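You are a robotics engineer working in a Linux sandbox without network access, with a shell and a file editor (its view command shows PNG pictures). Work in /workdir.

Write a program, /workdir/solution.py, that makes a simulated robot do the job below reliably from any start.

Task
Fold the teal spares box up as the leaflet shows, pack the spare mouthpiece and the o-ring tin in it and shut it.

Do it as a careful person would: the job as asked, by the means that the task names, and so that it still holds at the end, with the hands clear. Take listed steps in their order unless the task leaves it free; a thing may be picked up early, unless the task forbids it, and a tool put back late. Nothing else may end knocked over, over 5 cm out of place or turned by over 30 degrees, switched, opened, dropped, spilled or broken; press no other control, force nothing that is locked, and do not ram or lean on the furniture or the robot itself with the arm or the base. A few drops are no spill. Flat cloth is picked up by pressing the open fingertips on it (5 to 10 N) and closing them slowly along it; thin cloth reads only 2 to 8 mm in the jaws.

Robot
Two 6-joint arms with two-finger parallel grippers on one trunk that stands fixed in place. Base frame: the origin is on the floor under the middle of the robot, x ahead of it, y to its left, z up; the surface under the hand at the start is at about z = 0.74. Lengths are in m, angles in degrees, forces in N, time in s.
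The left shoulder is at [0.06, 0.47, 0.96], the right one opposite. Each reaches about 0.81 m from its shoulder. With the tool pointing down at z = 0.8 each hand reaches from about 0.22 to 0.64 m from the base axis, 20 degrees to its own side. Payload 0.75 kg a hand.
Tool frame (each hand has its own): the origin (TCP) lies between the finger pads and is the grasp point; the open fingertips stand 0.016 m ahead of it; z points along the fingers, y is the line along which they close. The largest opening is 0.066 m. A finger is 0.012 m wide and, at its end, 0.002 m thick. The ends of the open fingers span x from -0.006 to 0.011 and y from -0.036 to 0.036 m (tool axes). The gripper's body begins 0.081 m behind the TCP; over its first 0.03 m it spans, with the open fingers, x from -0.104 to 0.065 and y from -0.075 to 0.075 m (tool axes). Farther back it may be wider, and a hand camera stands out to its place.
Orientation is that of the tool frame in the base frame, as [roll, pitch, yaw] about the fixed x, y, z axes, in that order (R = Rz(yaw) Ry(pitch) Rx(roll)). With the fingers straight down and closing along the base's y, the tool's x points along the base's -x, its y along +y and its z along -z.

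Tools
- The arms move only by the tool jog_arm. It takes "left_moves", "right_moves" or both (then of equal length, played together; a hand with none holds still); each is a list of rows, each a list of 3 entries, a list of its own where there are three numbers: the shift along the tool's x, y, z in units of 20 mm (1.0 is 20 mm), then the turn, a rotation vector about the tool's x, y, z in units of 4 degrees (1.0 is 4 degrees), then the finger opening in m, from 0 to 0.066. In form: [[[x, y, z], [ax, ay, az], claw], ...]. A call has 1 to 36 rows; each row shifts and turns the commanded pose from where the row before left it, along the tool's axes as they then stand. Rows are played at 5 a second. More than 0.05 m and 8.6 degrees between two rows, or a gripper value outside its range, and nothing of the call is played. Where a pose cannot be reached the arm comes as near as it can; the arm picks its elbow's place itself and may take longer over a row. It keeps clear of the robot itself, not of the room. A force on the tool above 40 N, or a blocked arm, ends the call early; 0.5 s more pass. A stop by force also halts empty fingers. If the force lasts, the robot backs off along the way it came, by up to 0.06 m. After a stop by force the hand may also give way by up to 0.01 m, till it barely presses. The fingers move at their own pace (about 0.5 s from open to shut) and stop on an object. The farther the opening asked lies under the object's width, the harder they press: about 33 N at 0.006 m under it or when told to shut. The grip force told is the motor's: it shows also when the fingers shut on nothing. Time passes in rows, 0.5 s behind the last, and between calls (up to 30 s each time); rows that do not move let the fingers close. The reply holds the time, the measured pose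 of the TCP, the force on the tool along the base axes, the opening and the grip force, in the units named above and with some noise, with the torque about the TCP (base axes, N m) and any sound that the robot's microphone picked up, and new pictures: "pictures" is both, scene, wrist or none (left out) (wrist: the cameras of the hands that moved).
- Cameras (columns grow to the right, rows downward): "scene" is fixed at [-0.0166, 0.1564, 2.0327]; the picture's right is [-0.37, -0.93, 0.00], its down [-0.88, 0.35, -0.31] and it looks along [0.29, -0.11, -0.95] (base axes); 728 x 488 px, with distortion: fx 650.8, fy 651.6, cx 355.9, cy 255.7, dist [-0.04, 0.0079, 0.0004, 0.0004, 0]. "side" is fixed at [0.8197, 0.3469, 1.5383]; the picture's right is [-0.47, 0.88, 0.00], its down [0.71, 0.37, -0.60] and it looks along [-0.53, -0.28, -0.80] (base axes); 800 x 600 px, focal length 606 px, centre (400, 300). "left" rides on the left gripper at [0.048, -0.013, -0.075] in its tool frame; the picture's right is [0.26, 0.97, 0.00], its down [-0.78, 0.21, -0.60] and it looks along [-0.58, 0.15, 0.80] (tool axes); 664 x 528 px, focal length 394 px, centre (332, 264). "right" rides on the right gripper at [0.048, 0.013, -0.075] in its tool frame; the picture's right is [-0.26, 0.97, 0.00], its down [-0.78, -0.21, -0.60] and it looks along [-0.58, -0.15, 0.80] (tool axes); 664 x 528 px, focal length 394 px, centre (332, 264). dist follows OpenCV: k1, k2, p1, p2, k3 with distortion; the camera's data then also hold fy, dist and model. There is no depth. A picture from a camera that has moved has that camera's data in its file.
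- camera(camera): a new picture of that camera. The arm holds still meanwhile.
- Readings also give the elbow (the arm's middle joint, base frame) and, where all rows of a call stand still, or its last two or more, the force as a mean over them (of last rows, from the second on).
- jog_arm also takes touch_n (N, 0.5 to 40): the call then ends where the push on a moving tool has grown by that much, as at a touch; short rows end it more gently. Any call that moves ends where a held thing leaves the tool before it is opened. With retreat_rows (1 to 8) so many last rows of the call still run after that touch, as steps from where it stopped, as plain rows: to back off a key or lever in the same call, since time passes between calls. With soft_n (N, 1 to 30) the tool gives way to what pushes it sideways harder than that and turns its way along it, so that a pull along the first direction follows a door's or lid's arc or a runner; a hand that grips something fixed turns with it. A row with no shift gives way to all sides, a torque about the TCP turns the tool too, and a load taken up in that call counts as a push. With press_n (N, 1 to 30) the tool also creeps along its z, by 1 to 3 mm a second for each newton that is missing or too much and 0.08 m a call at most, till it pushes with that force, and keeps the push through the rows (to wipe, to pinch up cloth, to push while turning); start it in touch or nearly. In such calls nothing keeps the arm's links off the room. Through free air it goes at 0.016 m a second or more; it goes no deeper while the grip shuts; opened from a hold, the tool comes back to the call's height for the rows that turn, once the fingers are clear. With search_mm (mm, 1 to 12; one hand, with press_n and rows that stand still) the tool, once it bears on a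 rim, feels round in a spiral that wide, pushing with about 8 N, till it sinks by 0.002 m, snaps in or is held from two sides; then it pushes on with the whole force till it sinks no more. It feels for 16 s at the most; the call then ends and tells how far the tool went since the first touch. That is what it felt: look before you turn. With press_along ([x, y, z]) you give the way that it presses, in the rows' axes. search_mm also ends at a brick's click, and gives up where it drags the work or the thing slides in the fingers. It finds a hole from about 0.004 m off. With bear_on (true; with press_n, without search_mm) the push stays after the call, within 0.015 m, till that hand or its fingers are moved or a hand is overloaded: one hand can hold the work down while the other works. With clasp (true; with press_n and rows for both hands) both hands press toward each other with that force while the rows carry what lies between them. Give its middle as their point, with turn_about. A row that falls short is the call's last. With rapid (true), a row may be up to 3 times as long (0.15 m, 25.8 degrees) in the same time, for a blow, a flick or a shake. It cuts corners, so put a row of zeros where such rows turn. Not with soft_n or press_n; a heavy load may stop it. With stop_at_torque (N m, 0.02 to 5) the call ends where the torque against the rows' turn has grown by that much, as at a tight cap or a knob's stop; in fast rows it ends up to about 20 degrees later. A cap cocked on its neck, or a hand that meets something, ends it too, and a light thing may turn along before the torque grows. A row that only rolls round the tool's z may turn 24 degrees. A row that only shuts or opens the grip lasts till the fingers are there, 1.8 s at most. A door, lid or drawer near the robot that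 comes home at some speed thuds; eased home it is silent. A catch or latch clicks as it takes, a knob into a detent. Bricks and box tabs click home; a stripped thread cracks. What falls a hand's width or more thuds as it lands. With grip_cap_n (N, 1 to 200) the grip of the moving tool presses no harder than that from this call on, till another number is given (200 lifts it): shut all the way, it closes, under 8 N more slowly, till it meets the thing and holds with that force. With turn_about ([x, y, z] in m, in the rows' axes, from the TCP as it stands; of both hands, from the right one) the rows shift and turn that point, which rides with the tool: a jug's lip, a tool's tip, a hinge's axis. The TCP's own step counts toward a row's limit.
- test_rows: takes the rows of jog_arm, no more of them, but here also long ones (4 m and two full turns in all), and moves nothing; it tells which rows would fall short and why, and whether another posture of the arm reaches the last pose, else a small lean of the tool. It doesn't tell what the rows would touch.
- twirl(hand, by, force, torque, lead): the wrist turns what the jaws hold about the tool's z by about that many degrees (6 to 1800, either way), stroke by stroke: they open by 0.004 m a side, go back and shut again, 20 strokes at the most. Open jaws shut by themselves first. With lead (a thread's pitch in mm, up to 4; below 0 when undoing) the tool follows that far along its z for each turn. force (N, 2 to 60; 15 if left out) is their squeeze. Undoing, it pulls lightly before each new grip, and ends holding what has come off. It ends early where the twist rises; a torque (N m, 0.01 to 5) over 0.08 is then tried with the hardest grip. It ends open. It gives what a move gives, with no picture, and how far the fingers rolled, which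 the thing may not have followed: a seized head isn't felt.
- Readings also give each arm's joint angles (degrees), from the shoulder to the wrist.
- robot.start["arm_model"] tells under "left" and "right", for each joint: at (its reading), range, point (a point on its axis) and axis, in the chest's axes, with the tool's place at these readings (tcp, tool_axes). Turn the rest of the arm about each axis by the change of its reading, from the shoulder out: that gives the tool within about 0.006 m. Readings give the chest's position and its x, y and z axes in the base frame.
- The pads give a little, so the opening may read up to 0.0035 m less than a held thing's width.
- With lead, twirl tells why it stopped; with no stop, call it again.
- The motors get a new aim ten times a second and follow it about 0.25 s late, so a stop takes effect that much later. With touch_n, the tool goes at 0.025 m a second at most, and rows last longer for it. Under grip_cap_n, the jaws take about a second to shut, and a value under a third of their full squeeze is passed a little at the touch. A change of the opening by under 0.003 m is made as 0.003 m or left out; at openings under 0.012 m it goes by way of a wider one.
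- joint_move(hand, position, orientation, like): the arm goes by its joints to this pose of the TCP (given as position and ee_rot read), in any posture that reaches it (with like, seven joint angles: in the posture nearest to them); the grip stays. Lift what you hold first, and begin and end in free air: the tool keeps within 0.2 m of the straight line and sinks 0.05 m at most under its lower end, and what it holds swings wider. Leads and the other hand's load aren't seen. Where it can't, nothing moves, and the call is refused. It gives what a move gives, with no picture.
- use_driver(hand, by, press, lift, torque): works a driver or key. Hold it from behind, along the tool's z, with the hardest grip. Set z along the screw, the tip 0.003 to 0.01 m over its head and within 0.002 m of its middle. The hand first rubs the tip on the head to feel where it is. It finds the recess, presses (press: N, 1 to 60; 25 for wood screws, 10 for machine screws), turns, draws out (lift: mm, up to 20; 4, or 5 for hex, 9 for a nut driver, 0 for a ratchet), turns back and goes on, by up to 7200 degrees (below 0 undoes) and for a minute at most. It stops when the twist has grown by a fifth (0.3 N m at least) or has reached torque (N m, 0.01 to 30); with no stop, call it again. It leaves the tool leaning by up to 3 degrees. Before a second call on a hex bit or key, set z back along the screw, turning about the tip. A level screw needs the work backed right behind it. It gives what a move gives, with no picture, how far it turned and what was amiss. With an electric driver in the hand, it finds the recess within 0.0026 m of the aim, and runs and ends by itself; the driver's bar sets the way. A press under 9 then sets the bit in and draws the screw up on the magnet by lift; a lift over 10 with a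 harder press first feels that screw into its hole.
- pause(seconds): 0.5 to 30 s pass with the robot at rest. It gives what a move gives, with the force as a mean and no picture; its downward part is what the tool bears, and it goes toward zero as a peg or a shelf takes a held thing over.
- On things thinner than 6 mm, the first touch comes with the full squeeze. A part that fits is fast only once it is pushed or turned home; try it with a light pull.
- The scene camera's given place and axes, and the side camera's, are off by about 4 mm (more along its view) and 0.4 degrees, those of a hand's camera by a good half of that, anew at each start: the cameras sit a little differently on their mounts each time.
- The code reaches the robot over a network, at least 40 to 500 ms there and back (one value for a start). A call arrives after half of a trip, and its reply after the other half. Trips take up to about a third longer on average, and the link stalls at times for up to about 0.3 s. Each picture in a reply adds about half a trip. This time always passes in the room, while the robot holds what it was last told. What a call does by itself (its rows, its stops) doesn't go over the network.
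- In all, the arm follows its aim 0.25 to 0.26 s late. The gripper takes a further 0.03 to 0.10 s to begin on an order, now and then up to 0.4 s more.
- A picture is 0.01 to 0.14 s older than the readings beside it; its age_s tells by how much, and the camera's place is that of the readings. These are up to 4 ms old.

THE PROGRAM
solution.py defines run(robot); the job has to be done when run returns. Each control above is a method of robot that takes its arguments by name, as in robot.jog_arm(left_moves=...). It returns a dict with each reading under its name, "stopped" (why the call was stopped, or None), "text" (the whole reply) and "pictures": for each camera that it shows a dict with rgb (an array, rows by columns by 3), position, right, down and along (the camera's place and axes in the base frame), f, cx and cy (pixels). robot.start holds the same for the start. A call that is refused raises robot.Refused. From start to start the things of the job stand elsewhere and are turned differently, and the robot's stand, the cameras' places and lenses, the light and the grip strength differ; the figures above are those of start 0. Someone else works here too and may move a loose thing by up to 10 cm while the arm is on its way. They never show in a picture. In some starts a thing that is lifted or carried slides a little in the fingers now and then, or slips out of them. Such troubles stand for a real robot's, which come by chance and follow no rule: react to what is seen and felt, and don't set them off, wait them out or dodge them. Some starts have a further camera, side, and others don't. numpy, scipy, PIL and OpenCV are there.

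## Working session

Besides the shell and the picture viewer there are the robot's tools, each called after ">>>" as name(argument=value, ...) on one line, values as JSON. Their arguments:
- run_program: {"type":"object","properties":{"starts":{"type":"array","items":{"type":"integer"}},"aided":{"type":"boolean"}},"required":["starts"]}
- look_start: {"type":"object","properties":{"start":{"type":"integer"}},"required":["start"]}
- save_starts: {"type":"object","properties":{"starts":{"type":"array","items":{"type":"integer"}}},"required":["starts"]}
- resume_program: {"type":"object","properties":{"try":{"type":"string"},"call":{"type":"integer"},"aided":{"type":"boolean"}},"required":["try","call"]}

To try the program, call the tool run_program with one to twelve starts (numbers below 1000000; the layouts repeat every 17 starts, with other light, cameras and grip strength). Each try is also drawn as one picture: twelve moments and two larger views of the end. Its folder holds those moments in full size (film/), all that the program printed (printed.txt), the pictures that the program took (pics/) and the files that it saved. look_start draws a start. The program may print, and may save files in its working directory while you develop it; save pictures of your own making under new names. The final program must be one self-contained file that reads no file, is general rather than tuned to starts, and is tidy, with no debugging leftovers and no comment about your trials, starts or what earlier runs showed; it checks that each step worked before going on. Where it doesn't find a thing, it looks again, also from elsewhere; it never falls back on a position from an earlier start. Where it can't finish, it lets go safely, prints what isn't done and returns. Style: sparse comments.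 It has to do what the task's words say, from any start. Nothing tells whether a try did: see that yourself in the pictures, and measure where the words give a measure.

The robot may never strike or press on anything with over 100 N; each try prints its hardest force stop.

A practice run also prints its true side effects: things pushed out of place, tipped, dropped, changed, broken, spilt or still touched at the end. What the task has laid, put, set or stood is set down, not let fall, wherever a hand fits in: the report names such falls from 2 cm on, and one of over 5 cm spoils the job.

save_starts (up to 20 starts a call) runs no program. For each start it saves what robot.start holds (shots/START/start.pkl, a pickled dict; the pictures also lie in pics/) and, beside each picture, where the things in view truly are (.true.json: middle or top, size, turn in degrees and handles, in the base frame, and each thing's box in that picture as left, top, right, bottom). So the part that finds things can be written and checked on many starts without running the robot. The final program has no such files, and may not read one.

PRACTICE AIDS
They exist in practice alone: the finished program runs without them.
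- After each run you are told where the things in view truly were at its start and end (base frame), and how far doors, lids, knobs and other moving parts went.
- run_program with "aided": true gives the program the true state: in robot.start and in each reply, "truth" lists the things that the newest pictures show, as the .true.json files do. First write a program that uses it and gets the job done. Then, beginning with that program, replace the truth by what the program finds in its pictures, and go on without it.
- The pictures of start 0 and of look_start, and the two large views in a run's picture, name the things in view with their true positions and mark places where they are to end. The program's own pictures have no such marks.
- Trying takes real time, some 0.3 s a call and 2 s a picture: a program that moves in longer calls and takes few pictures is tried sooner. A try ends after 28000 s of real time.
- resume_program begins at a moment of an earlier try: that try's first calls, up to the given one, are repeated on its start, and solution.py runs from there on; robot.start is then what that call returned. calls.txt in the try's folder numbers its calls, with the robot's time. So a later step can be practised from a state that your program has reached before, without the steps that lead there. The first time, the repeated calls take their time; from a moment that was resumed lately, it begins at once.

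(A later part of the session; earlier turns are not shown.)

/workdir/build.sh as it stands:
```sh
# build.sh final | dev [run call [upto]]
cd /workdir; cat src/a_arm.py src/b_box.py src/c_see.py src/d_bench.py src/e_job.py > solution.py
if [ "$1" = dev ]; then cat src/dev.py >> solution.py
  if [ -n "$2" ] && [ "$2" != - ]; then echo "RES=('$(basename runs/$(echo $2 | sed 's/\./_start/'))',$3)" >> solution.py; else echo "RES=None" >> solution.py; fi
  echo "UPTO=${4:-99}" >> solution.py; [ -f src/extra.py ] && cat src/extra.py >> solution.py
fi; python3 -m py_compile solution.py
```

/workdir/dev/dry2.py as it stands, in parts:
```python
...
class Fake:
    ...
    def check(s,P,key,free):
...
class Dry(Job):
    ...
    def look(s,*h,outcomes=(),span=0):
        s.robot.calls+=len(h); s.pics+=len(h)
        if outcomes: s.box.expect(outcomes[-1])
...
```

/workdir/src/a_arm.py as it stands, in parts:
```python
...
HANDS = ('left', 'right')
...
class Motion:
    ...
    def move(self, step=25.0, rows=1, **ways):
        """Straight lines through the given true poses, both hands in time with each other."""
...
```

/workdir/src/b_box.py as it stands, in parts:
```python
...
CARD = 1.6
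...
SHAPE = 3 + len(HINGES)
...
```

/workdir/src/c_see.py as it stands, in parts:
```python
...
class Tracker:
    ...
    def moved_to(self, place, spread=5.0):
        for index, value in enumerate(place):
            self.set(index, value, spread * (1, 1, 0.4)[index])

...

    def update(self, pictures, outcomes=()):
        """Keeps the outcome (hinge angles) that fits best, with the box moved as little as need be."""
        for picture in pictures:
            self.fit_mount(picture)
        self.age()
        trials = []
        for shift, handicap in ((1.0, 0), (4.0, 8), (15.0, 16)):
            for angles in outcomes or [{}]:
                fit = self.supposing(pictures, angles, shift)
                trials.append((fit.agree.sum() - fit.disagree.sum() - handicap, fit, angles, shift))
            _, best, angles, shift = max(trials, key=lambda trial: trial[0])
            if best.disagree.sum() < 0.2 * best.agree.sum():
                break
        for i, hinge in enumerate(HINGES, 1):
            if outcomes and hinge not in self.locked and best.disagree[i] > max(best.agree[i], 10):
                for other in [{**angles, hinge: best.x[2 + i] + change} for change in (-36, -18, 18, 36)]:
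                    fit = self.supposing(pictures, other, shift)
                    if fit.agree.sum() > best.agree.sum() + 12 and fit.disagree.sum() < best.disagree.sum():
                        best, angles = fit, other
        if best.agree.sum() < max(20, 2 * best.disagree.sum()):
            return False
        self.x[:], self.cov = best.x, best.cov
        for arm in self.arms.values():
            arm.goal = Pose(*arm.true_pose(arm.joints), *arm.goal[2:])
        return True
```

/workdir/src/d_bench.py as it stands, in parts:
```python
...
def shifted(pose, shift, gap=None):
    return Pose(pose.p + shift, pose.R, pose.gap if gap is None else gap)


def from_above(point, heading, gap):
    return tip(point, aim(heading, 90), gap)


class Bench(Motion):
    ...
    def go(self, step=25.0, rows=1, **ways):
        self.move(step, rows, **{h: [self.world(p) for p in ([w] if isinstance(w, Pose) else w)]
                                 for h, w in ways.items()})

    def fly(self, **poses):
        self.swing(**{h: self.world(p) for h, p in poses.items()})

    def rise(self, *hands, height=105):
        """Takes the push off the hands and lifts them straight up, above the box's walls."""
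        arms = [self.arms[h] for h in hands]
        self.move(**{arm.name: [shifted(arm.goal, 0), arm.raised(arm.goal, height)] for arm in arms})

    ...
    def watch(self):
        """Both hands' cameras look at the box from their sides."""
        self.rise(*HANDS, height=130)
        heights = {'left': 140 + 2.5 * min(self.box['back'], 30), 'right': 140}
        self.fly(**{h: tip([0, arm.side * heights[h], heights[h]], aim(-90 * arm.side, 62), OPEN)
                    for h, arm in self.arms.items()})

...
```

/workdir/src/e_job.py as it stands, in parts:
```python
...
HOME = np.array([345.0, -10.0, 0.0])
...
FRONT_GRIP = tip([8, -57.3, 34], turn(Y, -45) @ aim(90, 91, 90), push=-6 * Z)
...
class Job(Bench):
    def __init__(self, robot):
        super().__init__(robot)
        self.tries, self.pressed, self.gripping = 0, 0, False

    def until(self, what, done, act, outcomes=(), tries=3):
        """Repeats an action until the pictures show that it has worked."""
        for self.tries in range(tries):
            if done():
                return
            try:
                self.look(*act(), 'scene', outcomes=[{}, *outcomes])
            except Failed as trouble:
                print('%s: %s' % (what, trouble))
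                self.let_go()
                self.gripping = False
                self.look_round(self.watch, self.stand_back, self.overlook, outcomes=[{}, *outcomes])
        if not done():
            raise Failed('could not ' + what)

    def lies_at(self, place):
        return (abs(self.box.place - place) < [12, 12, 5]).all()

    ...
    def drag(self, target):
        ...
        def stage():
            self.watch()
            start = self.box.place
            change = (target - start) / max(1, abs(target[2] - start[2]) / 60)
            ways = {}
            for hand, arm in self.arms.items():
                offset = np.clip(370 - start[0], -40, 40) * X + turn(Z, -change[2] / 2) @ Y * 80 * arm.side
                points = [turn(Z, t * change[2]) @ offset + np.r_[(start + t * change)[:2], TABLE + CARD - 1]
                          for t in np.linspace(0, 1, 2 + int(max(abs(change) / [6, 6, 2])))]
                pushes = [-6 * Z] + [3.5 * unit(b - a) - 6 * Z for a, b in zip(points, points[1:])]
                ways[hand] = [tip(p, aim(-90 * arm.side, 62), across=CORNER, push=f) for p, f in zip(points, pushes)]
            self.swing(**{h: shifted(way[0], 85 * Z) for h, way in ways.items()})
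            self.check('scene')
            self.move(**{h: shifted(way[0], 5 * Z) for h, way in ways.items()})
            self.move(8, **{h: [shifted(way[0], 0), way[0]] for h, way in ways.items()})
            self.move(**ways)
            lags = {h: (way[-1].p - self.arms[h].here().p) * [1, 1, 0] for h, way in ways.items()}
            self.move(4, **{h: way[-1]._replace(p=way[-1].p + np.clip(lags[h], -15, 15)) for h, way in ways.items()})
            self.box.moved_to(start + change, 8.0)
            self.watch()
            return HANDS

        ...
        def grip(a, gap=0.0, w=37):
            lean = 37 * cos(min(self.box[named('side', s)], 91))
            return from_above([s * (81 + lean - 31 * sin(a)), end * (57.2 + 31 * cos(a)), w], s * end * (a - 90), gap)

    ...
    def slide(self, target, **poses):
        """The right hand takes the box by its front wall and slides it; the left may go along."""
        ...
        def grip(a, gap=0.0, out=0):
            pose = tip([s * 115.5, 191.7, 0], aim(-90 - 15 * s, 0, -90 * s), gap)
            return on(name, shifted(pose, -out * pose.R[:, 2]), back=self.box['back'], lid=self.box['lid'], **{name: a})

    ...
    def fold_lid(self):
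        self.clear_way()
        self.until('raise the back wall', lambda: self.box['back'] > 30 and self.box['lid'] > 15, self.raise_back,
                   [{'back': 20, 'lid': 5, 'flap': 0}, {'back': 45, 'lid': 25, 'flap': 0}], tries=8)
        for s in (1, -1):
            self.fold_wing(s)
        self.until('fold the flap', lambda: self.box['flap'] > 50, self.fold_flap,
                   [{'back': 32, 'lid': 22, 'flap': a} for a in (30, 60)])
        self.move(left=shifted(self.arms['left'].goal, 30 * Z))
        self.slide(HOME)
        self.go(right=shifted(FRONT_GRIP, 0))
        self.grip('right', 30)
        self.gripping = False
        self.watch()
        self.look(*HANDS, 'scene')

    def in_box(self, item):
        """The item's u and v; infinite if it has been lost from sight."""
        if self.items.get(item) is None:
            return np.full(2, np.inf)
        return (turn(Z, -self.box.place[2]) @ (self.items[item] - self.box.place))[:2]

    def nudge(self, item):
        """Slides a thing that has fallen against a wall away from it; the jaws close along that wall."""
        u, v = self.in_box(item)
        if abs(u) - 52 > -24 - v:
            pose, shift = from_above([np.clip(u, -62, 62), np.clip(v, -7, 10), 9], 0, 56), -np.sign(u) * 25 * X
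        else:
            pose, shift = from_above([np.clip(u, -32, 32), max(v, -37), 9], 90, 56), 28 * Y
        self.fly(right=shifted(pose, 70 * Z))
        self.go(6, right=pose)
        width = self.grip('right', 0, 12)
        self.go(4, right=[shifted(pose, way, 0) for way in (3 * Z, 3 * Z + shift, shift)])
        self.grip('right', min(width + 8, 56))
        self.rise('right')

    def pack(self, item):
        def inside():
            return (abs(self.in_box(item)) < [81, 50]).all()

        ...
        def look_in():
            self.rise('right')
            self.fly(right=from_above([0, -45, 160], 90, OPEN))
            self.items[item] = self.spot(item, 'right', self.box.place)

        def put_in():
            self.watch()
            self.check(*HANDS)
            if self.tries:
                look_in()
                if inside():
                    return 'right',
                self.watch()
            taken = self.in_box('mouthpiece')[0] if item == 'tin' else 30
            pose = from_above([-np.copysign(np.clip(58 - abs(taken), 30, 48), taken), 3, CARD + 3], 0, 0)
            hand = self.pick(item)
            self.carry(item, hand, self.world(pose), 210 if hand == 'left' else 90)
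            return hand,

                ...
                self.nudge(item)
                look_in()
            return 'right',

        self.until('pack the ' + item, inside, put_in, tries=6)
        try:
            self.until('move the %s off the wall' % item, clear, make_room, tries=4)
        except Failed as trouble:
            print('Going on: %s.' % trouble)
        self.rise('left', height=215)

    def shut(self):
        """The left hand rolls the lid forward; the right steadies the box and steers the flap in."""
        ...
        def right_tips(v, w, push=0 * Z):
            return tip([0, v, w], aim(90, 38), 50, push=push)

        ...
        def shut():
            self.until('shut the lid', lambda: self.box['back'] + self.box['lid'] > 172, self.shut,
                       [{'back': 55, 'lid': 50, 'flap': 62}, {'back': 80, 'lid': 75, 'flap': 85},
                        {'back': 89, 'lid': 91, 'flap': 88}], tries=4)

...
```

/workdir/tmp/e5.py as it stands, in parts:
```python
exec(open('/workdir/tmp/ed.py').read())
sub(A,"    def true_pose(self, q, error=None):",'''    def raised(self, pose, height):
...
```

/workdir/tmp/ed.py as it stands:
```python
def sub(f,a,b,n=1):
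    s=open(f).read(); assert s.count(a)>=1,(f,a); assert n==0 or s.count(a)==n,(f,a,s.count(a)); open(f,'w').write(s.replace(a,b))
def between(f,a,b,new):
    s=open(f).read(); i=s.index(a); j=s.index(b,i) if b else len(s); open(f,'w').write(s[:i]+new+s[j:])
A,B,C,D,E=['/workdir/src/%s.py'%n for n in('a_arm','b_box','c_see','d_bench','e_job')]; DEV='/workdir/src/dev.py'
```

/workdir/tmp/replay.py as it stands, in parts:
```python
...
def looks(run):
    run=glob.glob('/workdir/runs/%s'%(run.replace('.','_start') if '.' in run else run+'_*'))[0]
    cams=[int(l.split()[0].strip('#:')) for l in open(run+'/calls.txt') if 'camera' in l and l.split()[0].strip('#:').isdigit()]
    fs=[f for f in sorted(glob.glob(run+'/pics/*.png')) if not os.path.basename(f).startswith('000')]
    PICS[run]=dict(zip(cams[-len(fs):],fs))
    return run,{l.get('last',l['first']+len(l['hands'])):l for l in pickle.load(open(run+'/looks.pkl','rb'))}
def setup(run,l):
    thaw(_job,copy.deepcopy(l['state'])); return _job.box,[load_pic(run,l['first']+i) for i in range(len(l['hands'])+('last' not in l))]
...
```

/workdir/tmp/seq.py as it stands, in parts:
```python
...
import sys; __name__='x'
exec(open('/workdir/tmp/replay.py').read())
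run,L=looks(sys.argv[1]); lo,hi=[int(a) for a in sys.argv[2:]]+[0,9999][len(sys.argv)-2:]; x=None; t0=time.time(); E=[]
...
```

View /workdir/tmp/v.png

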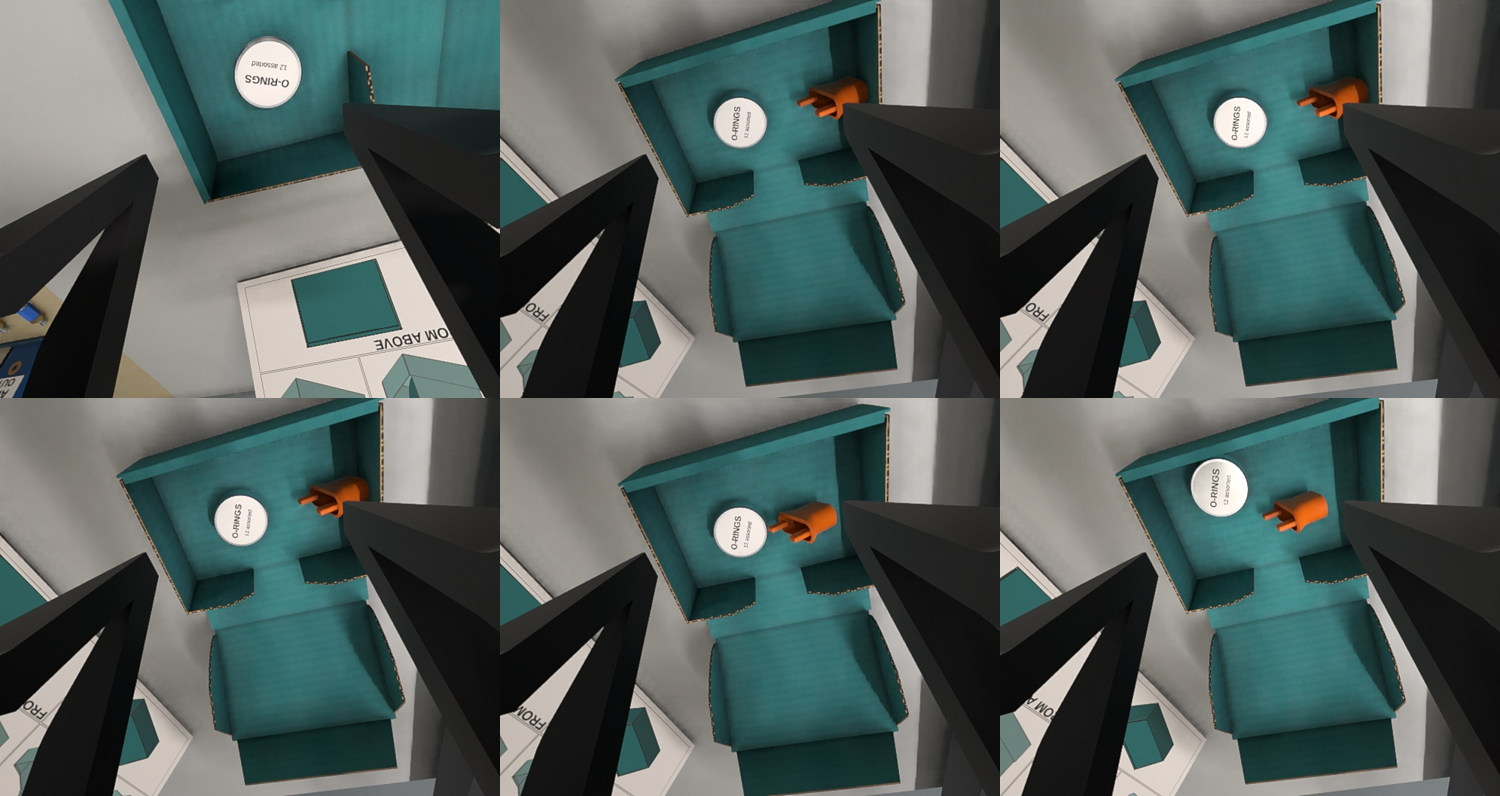

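```bash
cd /workdir && sed -n 39,76p runs/065_start1/log.txt | cut -c1-190
```

```text
   -> [346. -21.  -3.] [  30    5   19 -117]
#635 experiment rs [352 -27 -3.6] e(-2.6 -0.8 -0.0) IW88(+2) n1 188/33
#636 spot tin right [404.4 -61.8   0. ] e[-2.6 -0.8  0. ] 
tin [352. -27.  -4.] [  57  -30   19 -117] est [ 57.1 -30.4]
#643 spot tin right [406.4 -61.8   0. ] e[-0.6 -0.8  0. ] 
#652 spot tin right [389.4 -38.8   0. ] e[-1.6 -1.8  0. ] 
#654 > rs [357 -7 -1.8] e(-3.0 -11.3 -0.2) IW88(+2) BW18(-3) n1 312/58
MARK move the tin off the wall 654
   -> [357.  -7.  -2.] [  35  -29   19 -116]
#672 experiment rs [355 -17 -2.3] e(-1.7 -2.0 -0.2) IW88(+2) n3 171/44
#673 spot mouthpiece right None  MISSED [0.323, -0.048, 0.763]
mouthpiece [355. -17.  -2.] [-31 -32  51  -4] est [inf inf]
#679 put_in lr [355 -17 -2.2] e(-3.0 -2.6 -0.2) IW88(+2) n1 497/39
#682 spot mouthpiece scene None  MISSED [0.323, -0.048, 0.763]
#686 spot mouthpiece left None  MISSED [0.323, -0.048, 0.763]
#692 spot mouthpiece left None  MISSED [0.323, -0.048, 0.763]
#698 spot mouthpiece left [316.8 -56.1 170. ] e[-6.2 -8.1 84. ] 
#703 spot mouthpiece right [315.5 -49.   -6. ] e[ -7.5  -1.  -92. ] 
#705 spot mouthpiece right [314.5 -48.8  -6. ] e[ -8.5  -0.8 -92. ] 
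   #716 STOP stopped in row 3 (right hand): the held thing left the tool; the commanded pose is now the
#721 spot mouthpiece right [356.2 -25.9 114. ] e[-1.8 -0.9 -2. ] 
#723 > rs [353 -56 9.8] e(-1.6 -1.5 -0.1) IW88(+2) BW16 LID25(+2) S-91 n3 250/49
MARK pack the mouthpiece 723
   -> [353. -56.  10.] [10 30 20 26]
#741 experiment rs [293 -113 6.0] e(-0.0 -1.0 0.1) IW88(+2) BW12(+1) n6 154/50
#742 spot mouthpiece right None  MISSED [0.3, -0.085, 0.751]
mouthpiece [ 293. -113.    6.] [ 9 27 20 16] est [inf inf]
#748 put_in lr [293 -113 6.0] e(0.3 -2.6 0.1) IW88(+2) n3 314/63
#751 spot mouthpiece scene [299.9 -83.6 106. ] e[-0.1  1.4  0. ] 
#752 FAILED pack the mouthpiece the left hand cannot reach
#762 > lrs [293 -113 6.0] e(1.4 -1.7 -0.0) IW88(+2) n1 394/57
#766 put_in lr [293 -113 6.0] e(1.4 -1.9 -0.1) IW88(+2) n1 352/24
#769 spot mouthpiece right [300.4 -79.9 106. ] e[0.4 5.1 0. ] 
#771 > rs [293 -113 6.0] e(1.5 -1.1 -0.0) IW88(+2) B-88 n1 229/22
MARK pack the mouthpiece 771
   -> [ 293. -113.    6.] [ 9 27 20 16]
MARK STEP 8 776
retries: ['lift a side wall x2', 'latch the front wall x2', 'pack the mouthpiece x2', 'pack the mouthpiece x2'] calls 776 pics 110 real 708s cpu 20s 07:47:59
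```

```bash
cd /workdir && ls dev; cat dev/replay.py 2>/dev/null | head -60
```

```text
arm.py
box0.py
devkit.py
dry.py
dry2.py
e1.py
e2.py
e3.py
e4.py
e5.py
f1.py
f2.py
f3.py
f4.py
f5.py
f6.py
g0.py
g1.py
g2.py
g3.py
g4.py
lib0.py
model.py
```

```bash
cd /workdir && ls -t tmp | head -60 | tr '\n' ' '; echo; grep -l "looks.pkl" tmp/*.py; echo
```

```text
v.png p1.py a.png pre.py e5.py e4.py e3.py log.txt e2.py e1.py lt.py ed.py seq.py replay.py x192.pkl dbg.py hh.py tin.py items.py lib.py fing.py rect.py k.py crop.py an3.py an2.py an1.py r2.py cams.pkl fit1.py r1.py v.py b.png tile.py geo.py m2.png m1.png m0.png mont.py 
tmp/pre.py
tmp/replay.py
```

```bash
cd /workdir
cat tmp/replay.py; cat tmp/pre.py
```

```text
# replay.py run call [draw]: refits a look offline; draws the edges for the true shape (or each outcome)
import sys,os,pickle,glob,json,numpy as np
os.chdir('/workdir/tmp')
for n in('a_arm','b_box','c_see','d_bench','e_job','dev'): exec(compile(open('/workdir/src/%s.py'%n).read(),n,'exec'))
class R_:
    def __init__(s,st): s.start=st
_job=Job(R_(pickle.load(open('/workdir/shots/0/start.pkl','rb'))))
def load_pic(run,n):
    f=PICS[run][n]; d=json.load(open(f[:-4]+'.json')); d['rgb']=cv2.imread(f)[:,:,::-1]; p=Picture(f[:-4].split('_')[-1],d); p.bgr=cv2.imread(f); return p
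PICS={}
def looks(run):
    run=glob.glob('/workdir/runs/%s'%(run.replace('.','_start') if '.' in run else run+'_*'))[0]
    cams=[int(l.split()[0].strip('#:')) for l in open(run+'/calls.txt') if 'camera' in l and l.split()[0].strip('#:').isdigit()]
    fs=[f for f in sorted(glob.glob(run+'/pics/*.png')) if not os.path.basename(f).startswith('000')]
    PICS[run]=dict(zip(cams[-len(fs):],fs))
    return run,{l.get('last',l['first']+len(l['hands'])):l for l in pickle.load(open(run+'/looks.pkl','rb'))}
def setup(run,l):
    thaw(_job,copy.deepcopy(l['state'])); return _job.box,[load_pic(run,l['first']+i) for i in range(len(l['hands'])+('last' not in l))]
def draw(box,p,zoom=1):
    im=p.bgr.copy(); cam=box.camera(p); o,lo,px,nm,inner,sc=box.edges(p,cam,box.x[:SHAPE]); miss,found,vis=p.box_edges(px,nm,inner,np.maximum(3,1.2*sc)); miss=miss/np.maximum(1,sc/2)
    if p.name=='scene':
        c=p.project(cam,np.r_[box.x[:2]+[0,40],760]); M=np.array([[2.4,0,332-2.4*c[0]],[0,2.4,264-2.4*c[1]]]); im=cv2.warpAffine(im,M,(664,528),flags=cv2.INTER_CUBIC); px=(px-.5)@M[:,:2].T+M[:,2]+.5
    for q,i,f,v,m in zip(px,inner>0,found,vis,miss): cv2.circle(im,(int(q[0]),int(q[1])),1,((0,255,255) if i else (0,255,0)) if f and abs(m)<1.5 else ((255,0,255) if i else (0,0,255)) if v else (255,0,0),-1)
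    return im
if __name__=='__main__':
    run,L=looks(sys.argv[1]); rows=[]
    for k in sys.argv[2:]:
        l=L[int(k)]; box,pics=setup(run,l); box.counts=[]; box.update(pics,l['outcomes']); print(k,box.counts,box.x[:SHAPE]-l['true'])
        box.x[3:SHAPE]=l['true'][3:]; rows+=[draw(box,p) for p in pics]
    rows+=[rows[0]*0]*(len(rows)%2); cv2.imwrite('/workdir/tmp/a.png',np.vstack([np.hstack(rows[i:i+2]) for i in range(0,len(rows),2)]))
import pickle,glob,re,numpy as np,sys
H=['front','top','inner','back','lid','flap','S+','F+','B+','W+','S-','F-','B-','W-']
for d in sorted(sum([glob.glob('/workdir/runs/%s_start*'%r) for r in sys.argv[1:]],[])):
    L={l['last']:l for l in pickle.load(open(d+'/looks.pkl','rb'))}; t=open(d+'/log.txt').read()
    g=lambda n,*k:' '.join('%.0f'%L[n]['true'][3+H.index(h)] for h in k)
    s2=int(re.search(r'STEP 2 (\d+)',t).group(1)); s3=int(re.search(r'STEP 3 (\d+)',t).group(1)); n=int(re.search(r'#(\d+) roll',t).group(1))
    nx=min(k for k in L if k>n); e=L[n]['state']['box']['x'][3:17]
    print(d[-11:],'sides',g(s2,'S+','S-'),'| after ears',g(s3,'S+','S-','F+','F-','B+','B-'),'| pre',g(n,'S+','S-','F+','F-'),'est %.0f %.0f'%(e[6],e[10]),'| post',g(nx,'front','top','inner'))
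```

```bash
cd /workdir && cat > tmp/rep2.py <<'EOF'
import sys
sys.argv,args=sys.argv[:1],sys.argv[1:]
src=open('/workdir/tmp/replay.py').read().split("if __name__")[0]; exec(src)
import inspect,textwrap
code=open('/workdir/src/c_see.py').read(); code=textwrap.dedent(code[code.index('    def update'):])
U={}
for th in (0.2,0.08):
    ns=dict(globals()); exec(code.replace('< 0.2 * best','< %s * best'%th),ns); U[th]=ns['update']
for r in args:
    run,L=looks(r); E={t:[] for t in U}
    for k,l in L.items():
        if l['last']-l['first']+1!=len(l['hands']) or not l['state']['box']['x'][0]: continue
        o={}
        for th,u in U.items():
            box,pics=setup(run,l); box.counts=[]; ok=u(box,pics,l['outcomes']); e=box.x[:SHAPE]-l['true']; o[th]=e; E[th].append([np.hypot(*e[:2]),abs(e[2]),abs(e[3:]).max()])
        if abs(o[0.2]-o[0.08]).max()>1.5: print(r,k,*['%s %s %.0f |'%(t,e[:3],abs(e[3:]).max()) for t,e in o.items()])
    print(r,{t:(np.mean(v,0).round(2).tolist(),np.max(v,0).round(1).tolist()) for t,v in E.items()},flush=True)
EOF
(timeout 560 python3 tmp/rep2.py 065.1 059.0 059.3 059.4 059.5 > tmp/r1.txt 2>&1 &) ; timeout 560 python3 tmp/rep2.py 059.6 059.7 059.15 059.16 > tmp/r2.txt 2>&1; sleep 20; cat tmp/r1.txt tmp/r2.txt
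```

```text
065.1 654 0.2 [ -3.  -11.3  -0.2] 3 | 0.08 [-1.9 -3.  -0.2] 2 |
065.1 {0.2: ([6.8, 0.32, 2.31], [80.7, 3.7, 4.0]), 0.08: ([6.39, 0.32, 2.29], [80.7, 3.7, 4.0])}
059.0 {0.2: ([3.15, 0.27, 1.9], [6.7, 1.2, 12.1]), 0.08: ([3.15, 0.27, 1.9], [6.7, 1.2, 12.1])}
059.6 489 0.2 [2.  2.2 0.1] 2 | 0.08 [ 1.4  2.4 -0.1] 17 |
059.6 {0.2: ([4.8, 0.11, 1.71], [9.8, 0.5, 12.0]), 0.08: ([4.8, 0.11, 1.94], [9.8, 0.5, 17.1])}
```

```bash
cd /workdir; cat tmp/r1.txt tmp/r2.txt; ps aux | grep rep2 | head
```

```text
065.1 654 0.2 [ -3.  -11.3  -0.2] 3 | 0.08 [-1.9 -3.  -0.2] 2 |
065.1 {0.2: ([6.8, 0.32, 2.31], [80.7, 3.7, 4.0]), 0.08: ([6.39, 0.32, 2.29], [80.7, 3.7, 4.0])}
059.0 {0.2: ([3.15, 0.27, 1.9], [6.7, 1.2, 12.1]), 0.08: ([3.15, 0.27, 1.9], [6.7, 1.2, 12.1])}
059.6 489 0.2 [2.  2.2 0.1] 2 | 0.08 [ 1.4  2.4 -0.1] 17 |
059.6 {0.2: ([4.8, 0.11, 1.71], [9.8, 0.5, 12.0]), 0.08: ([4.8, 0.11, 1.94], [9.8, 0.5, 17.1])}
agent     8887  0.0  0.0   4320  2632 ?        S    08:29   0:00 grep rep2
```

```bash
cd /workdir && mv src/extra.py tmp/extra_nudge.py && cat > tmp/p1.py <<'EOF'
exec(open('/workdir/tmp/ed.py').read())
sub(E,"self.tries, self.pressed, self.gripping = 0, 0, False","self.pressed, self.gripping, self.taken = 0, False, 30.0")
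sub(E,"for self.tries in range(tries):","for _ in range(tries):")
sub(E,"""    def lies_at(self, place):
        return (abs(self.box.place - place) < [12, 12, 5]).all()""","""    def lies_at(self, place, within=12):
        return (abs(self.box.place - place) < within * np.array([1, 1, 5 / 12])).all()""")
sub(E,"""        self.move(left=shifted(self.arms['left'].goal, 30 * Z))
        self.slide(HOME)
        self.go(right=shifted(FRONT_GRIP, 0))
        self.grip('right', 30)
        self.gripping = False
        self.watch()
        self.look(*HANDS, 'scene')
""","""        self.move(left=shifted(self.arms['left'].goal, 30 * Z))
        self.bring_home()

    def bring_home(self):
        def slide_it():
            self.slide(HOME)
            self.go(right=shifted(FRONT_GRIP, 0))
            self.grip('right', 30)
            self.gripping = False
            self.watch()
            return HANDS

        self.until('slide the box into reach', lambda: self.lies_at(HOME, 25) and not self.gripping, slide_it)
""")
sub(E,"""        self.grip('right', min(width + 8, 56))
        self.rise('right')
""","""        self.grip('right', min(width + 8, 56))
        self.rise('right')
        self.box.moved_to(self.box.place, 10.0)
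""")
sub(E,"""            self.check(*HANDS)
            if self.tries:
                look_in()
                if inside():
                    return 'right',
                self.watch()
            taken = self.in_box('mouthpiece')[0] if item == 'tin' else 30
            pose = from_above([-np.copysign(np.clip(58 - abs(taken), 30, 48), taken), 3, CARD + 3], 0, 0)
""","""            self.check(*HANDS)
            self.bring_home()
            if self.items.get(item) is None:
                look_in()
                if inside():
                    return 'right',
                self.watch()
            u = -np.copysign(np.clip(58 - abs(self.taken), 30, 48), self.taken)
            pose = from_above([u, 3, CARD + 3], 0, 0)
""")
sub(E,"""            print('Going on: %s.' % trouble)
        self.rise('left', height=215)
""","""            print('Going on: %s.' % trouble)
        self.taken = np.nan_to_num(self.in_box(item)[0], posinf=-30.0)
        self.rise('left', height=215)
""")
sub(E,"""        self.watch()
        self.fly(right=right_tips(-110, 100),""","""        self.watch()
        if self.box['back'] + self.box['lid'] < 120:
            self.bring_home()
        self.fly(right=right_tips(-110, 100),""")
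EOF
python3 tmp/p1.py && sh build.sh dev && grep -n "tries" src/e_job.py | head -20 && sed -n 60,120p dev/dry2.py | cut -c1-220
```

```text
54:    def until(self, what, done, act, outcomes=(), tries=3):
56:        for _ in range(tries):
96:            self.until('set the %s aside' % item, aside, move_it, tries=4)
122:        self.until('slide the blank into reach', lambda: self.lies_at(target), stage, tries=5)
172:        self.until('lift a side wall', lambda: self.box[name] > 2.5, lift_edge, [{name: 8}], tries=8)
174:                   [{name: a, named('front ear', s): -7, named('back ear', s): -7} for a in (25, 55, 92)], tries=5)
199:        self.until('fold an ear', lambda: self.box[name] > 83, fold, [{name: 45}, {name: 86}], tries=4)
265:                   [{'front': 0, 'top': 10, 'inner': 8}], tries=8)
268:                   tries=8)
355:        self.until('fold a wing', lambda: self.box[name] > 83, fold, [{name: 45}, {name: 88}], tries=4)
372:                   [{'back': 20, 'lid': 5, 'flap': 0}, {'back': 45, 'lid': 25, 'flap': 0}], tries=8)
449:        self.until('pack the ' + item, inside, put_in, tries=6)
451:            self.until('move the %s off the wall' % item, clear, make_room, tries=4)
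520:                        {'back': 89, 'lid': 91, 'flap': 88}], tries=4)
            if i%2==0 or i==n-1: s.check(s.P,key,free)
        return s.reply()
    def joint_move(s,hand,position,orientation):
        s.P[hand]=Pose(np.array(position)*1000,Rotation.from_euler('xyz',orientation,degrees=True).as_matrix(),s.P[hand].gap); return s.reply()
    def pause(s,seconds): return s.reply()
Arm.bend=lambda s,q,p:np.zeros(6); Arm.learn=lambda s:None; Tracker.search=lambda s,p:None; Tracker.fit_mount=lambda s,p:None
class Dry(Job):
    held=False
    def picture(s,c): return None
    def look(s,*h,outcomes=(),span=0):
        s.robot.calls+=len(h); s.pics+=len(h)
        if outcomes: s.box.expect(outcomes[-1])
    def spot(s,item,camera,near=None): s.pics+=1; return s.truth[item].copy()
    def grip(s,hand,gap,force=200):
        s.held=force<100; return super().grip(hand,gap,force)
    def carry(s,item,hand,pose,height): s.truth[item]=np.r_[pose.p[:2],90]; super().carry(item,hand,pose,height)
LIM=dict(q5=18,q46=15,q2=5,reach=12,tab=8,ftab=-4,slab=20,hh=15,box=3,fbox=12,leaf=15,item=6); seen={}
for n in map(int,sys.argv[1:] or [0]):
    L=LAY[n]; fake=Fake(); fake.foot=max(L[0]+197,495); j=fake.job=Dry(fake); j.pics=0; j.box.x[:3]=L[:3]; j.truth={'mouthpiece':np.array([L[3],L[4],L[5]+90.]),'tin':np.array([*L[6:],0.])}
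    for a in j.arms.values(): a.sag[:]=0; a.friction[:]=0; a.restart()
    for w,f in j.steps(): f()
    print('layout',n,'calls',fake.calls,'rows',fake.rows,'pics',j.pics)
    for k,d in fake.log.items():
        bad={m:round(float(v)) for m,v in d.items() if v<LIM[m if m=='hh' else m[1:]] and v<seen.get((k,m),1e9)-3}
        for m in bad: seen[k,m]=d[m]
        if bad: print('  ',*k,bad)
```

```bash
cd /workdir && timeout 500 python3 dev/dry2.py 0 8 2>&1 | cut -c1-160 | head -40
```

```text
layout 0 calls 455 rows 2500 pics 123
   fold.go 166 side+ {'lq5': 15, 'hh': 8}
   fold.go 168 side+ {'lq5': 16, 'hh': 8}
   get_ready.approach 144 side- {'lq5': 18}
   get_ready.hold_down 145 side- {'lq5': 15}
   pry.go 129 side- {'lq5': 15}
   pry.go 130 side- {'lq5': 15}
   pry.go 131 side- {'lq5': 15}
   pry.go 132 side- {'lq5': 15}
   lift_edge.go 150 side- {'lq5': 15}
   lift_edge.rise 151 side- {'lq5': 15}
   fold.go 160 side- {'lq5': 15}
   fold.go 166 side- {'lq5': 15, 'hh': 8}
   fold.go 168 side- {'lq5': 15, 'hh': 8}
   fold.watch 169 side- {'lq5': 15}
   roll.go 231  {'hh': 4}
   roll.go 235  {'hh': 12}
   roll.go 242  {'hh': 5}
   fold_flap.go 362  {'lbox': 2}
   fold_flap.go 364  {'lbox': 2}
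   shut.go 486  {'lbox': 0}
   shut.go 488  {'lbox': 0}
   shut.go 489  {'lbox': 0}
   shut.go 490  {'lbox': 0}
   shut.go 492  {'lbox': 0}
   shut.go 493  {'lbox': 1}
   shut.go 494  {'lbox': 2}
   shut.go 497  {'lbox': 2}
   shut.watch 499  {'lfbox': 1}
layout 8 calls 436 rows 2458 pics 118
```

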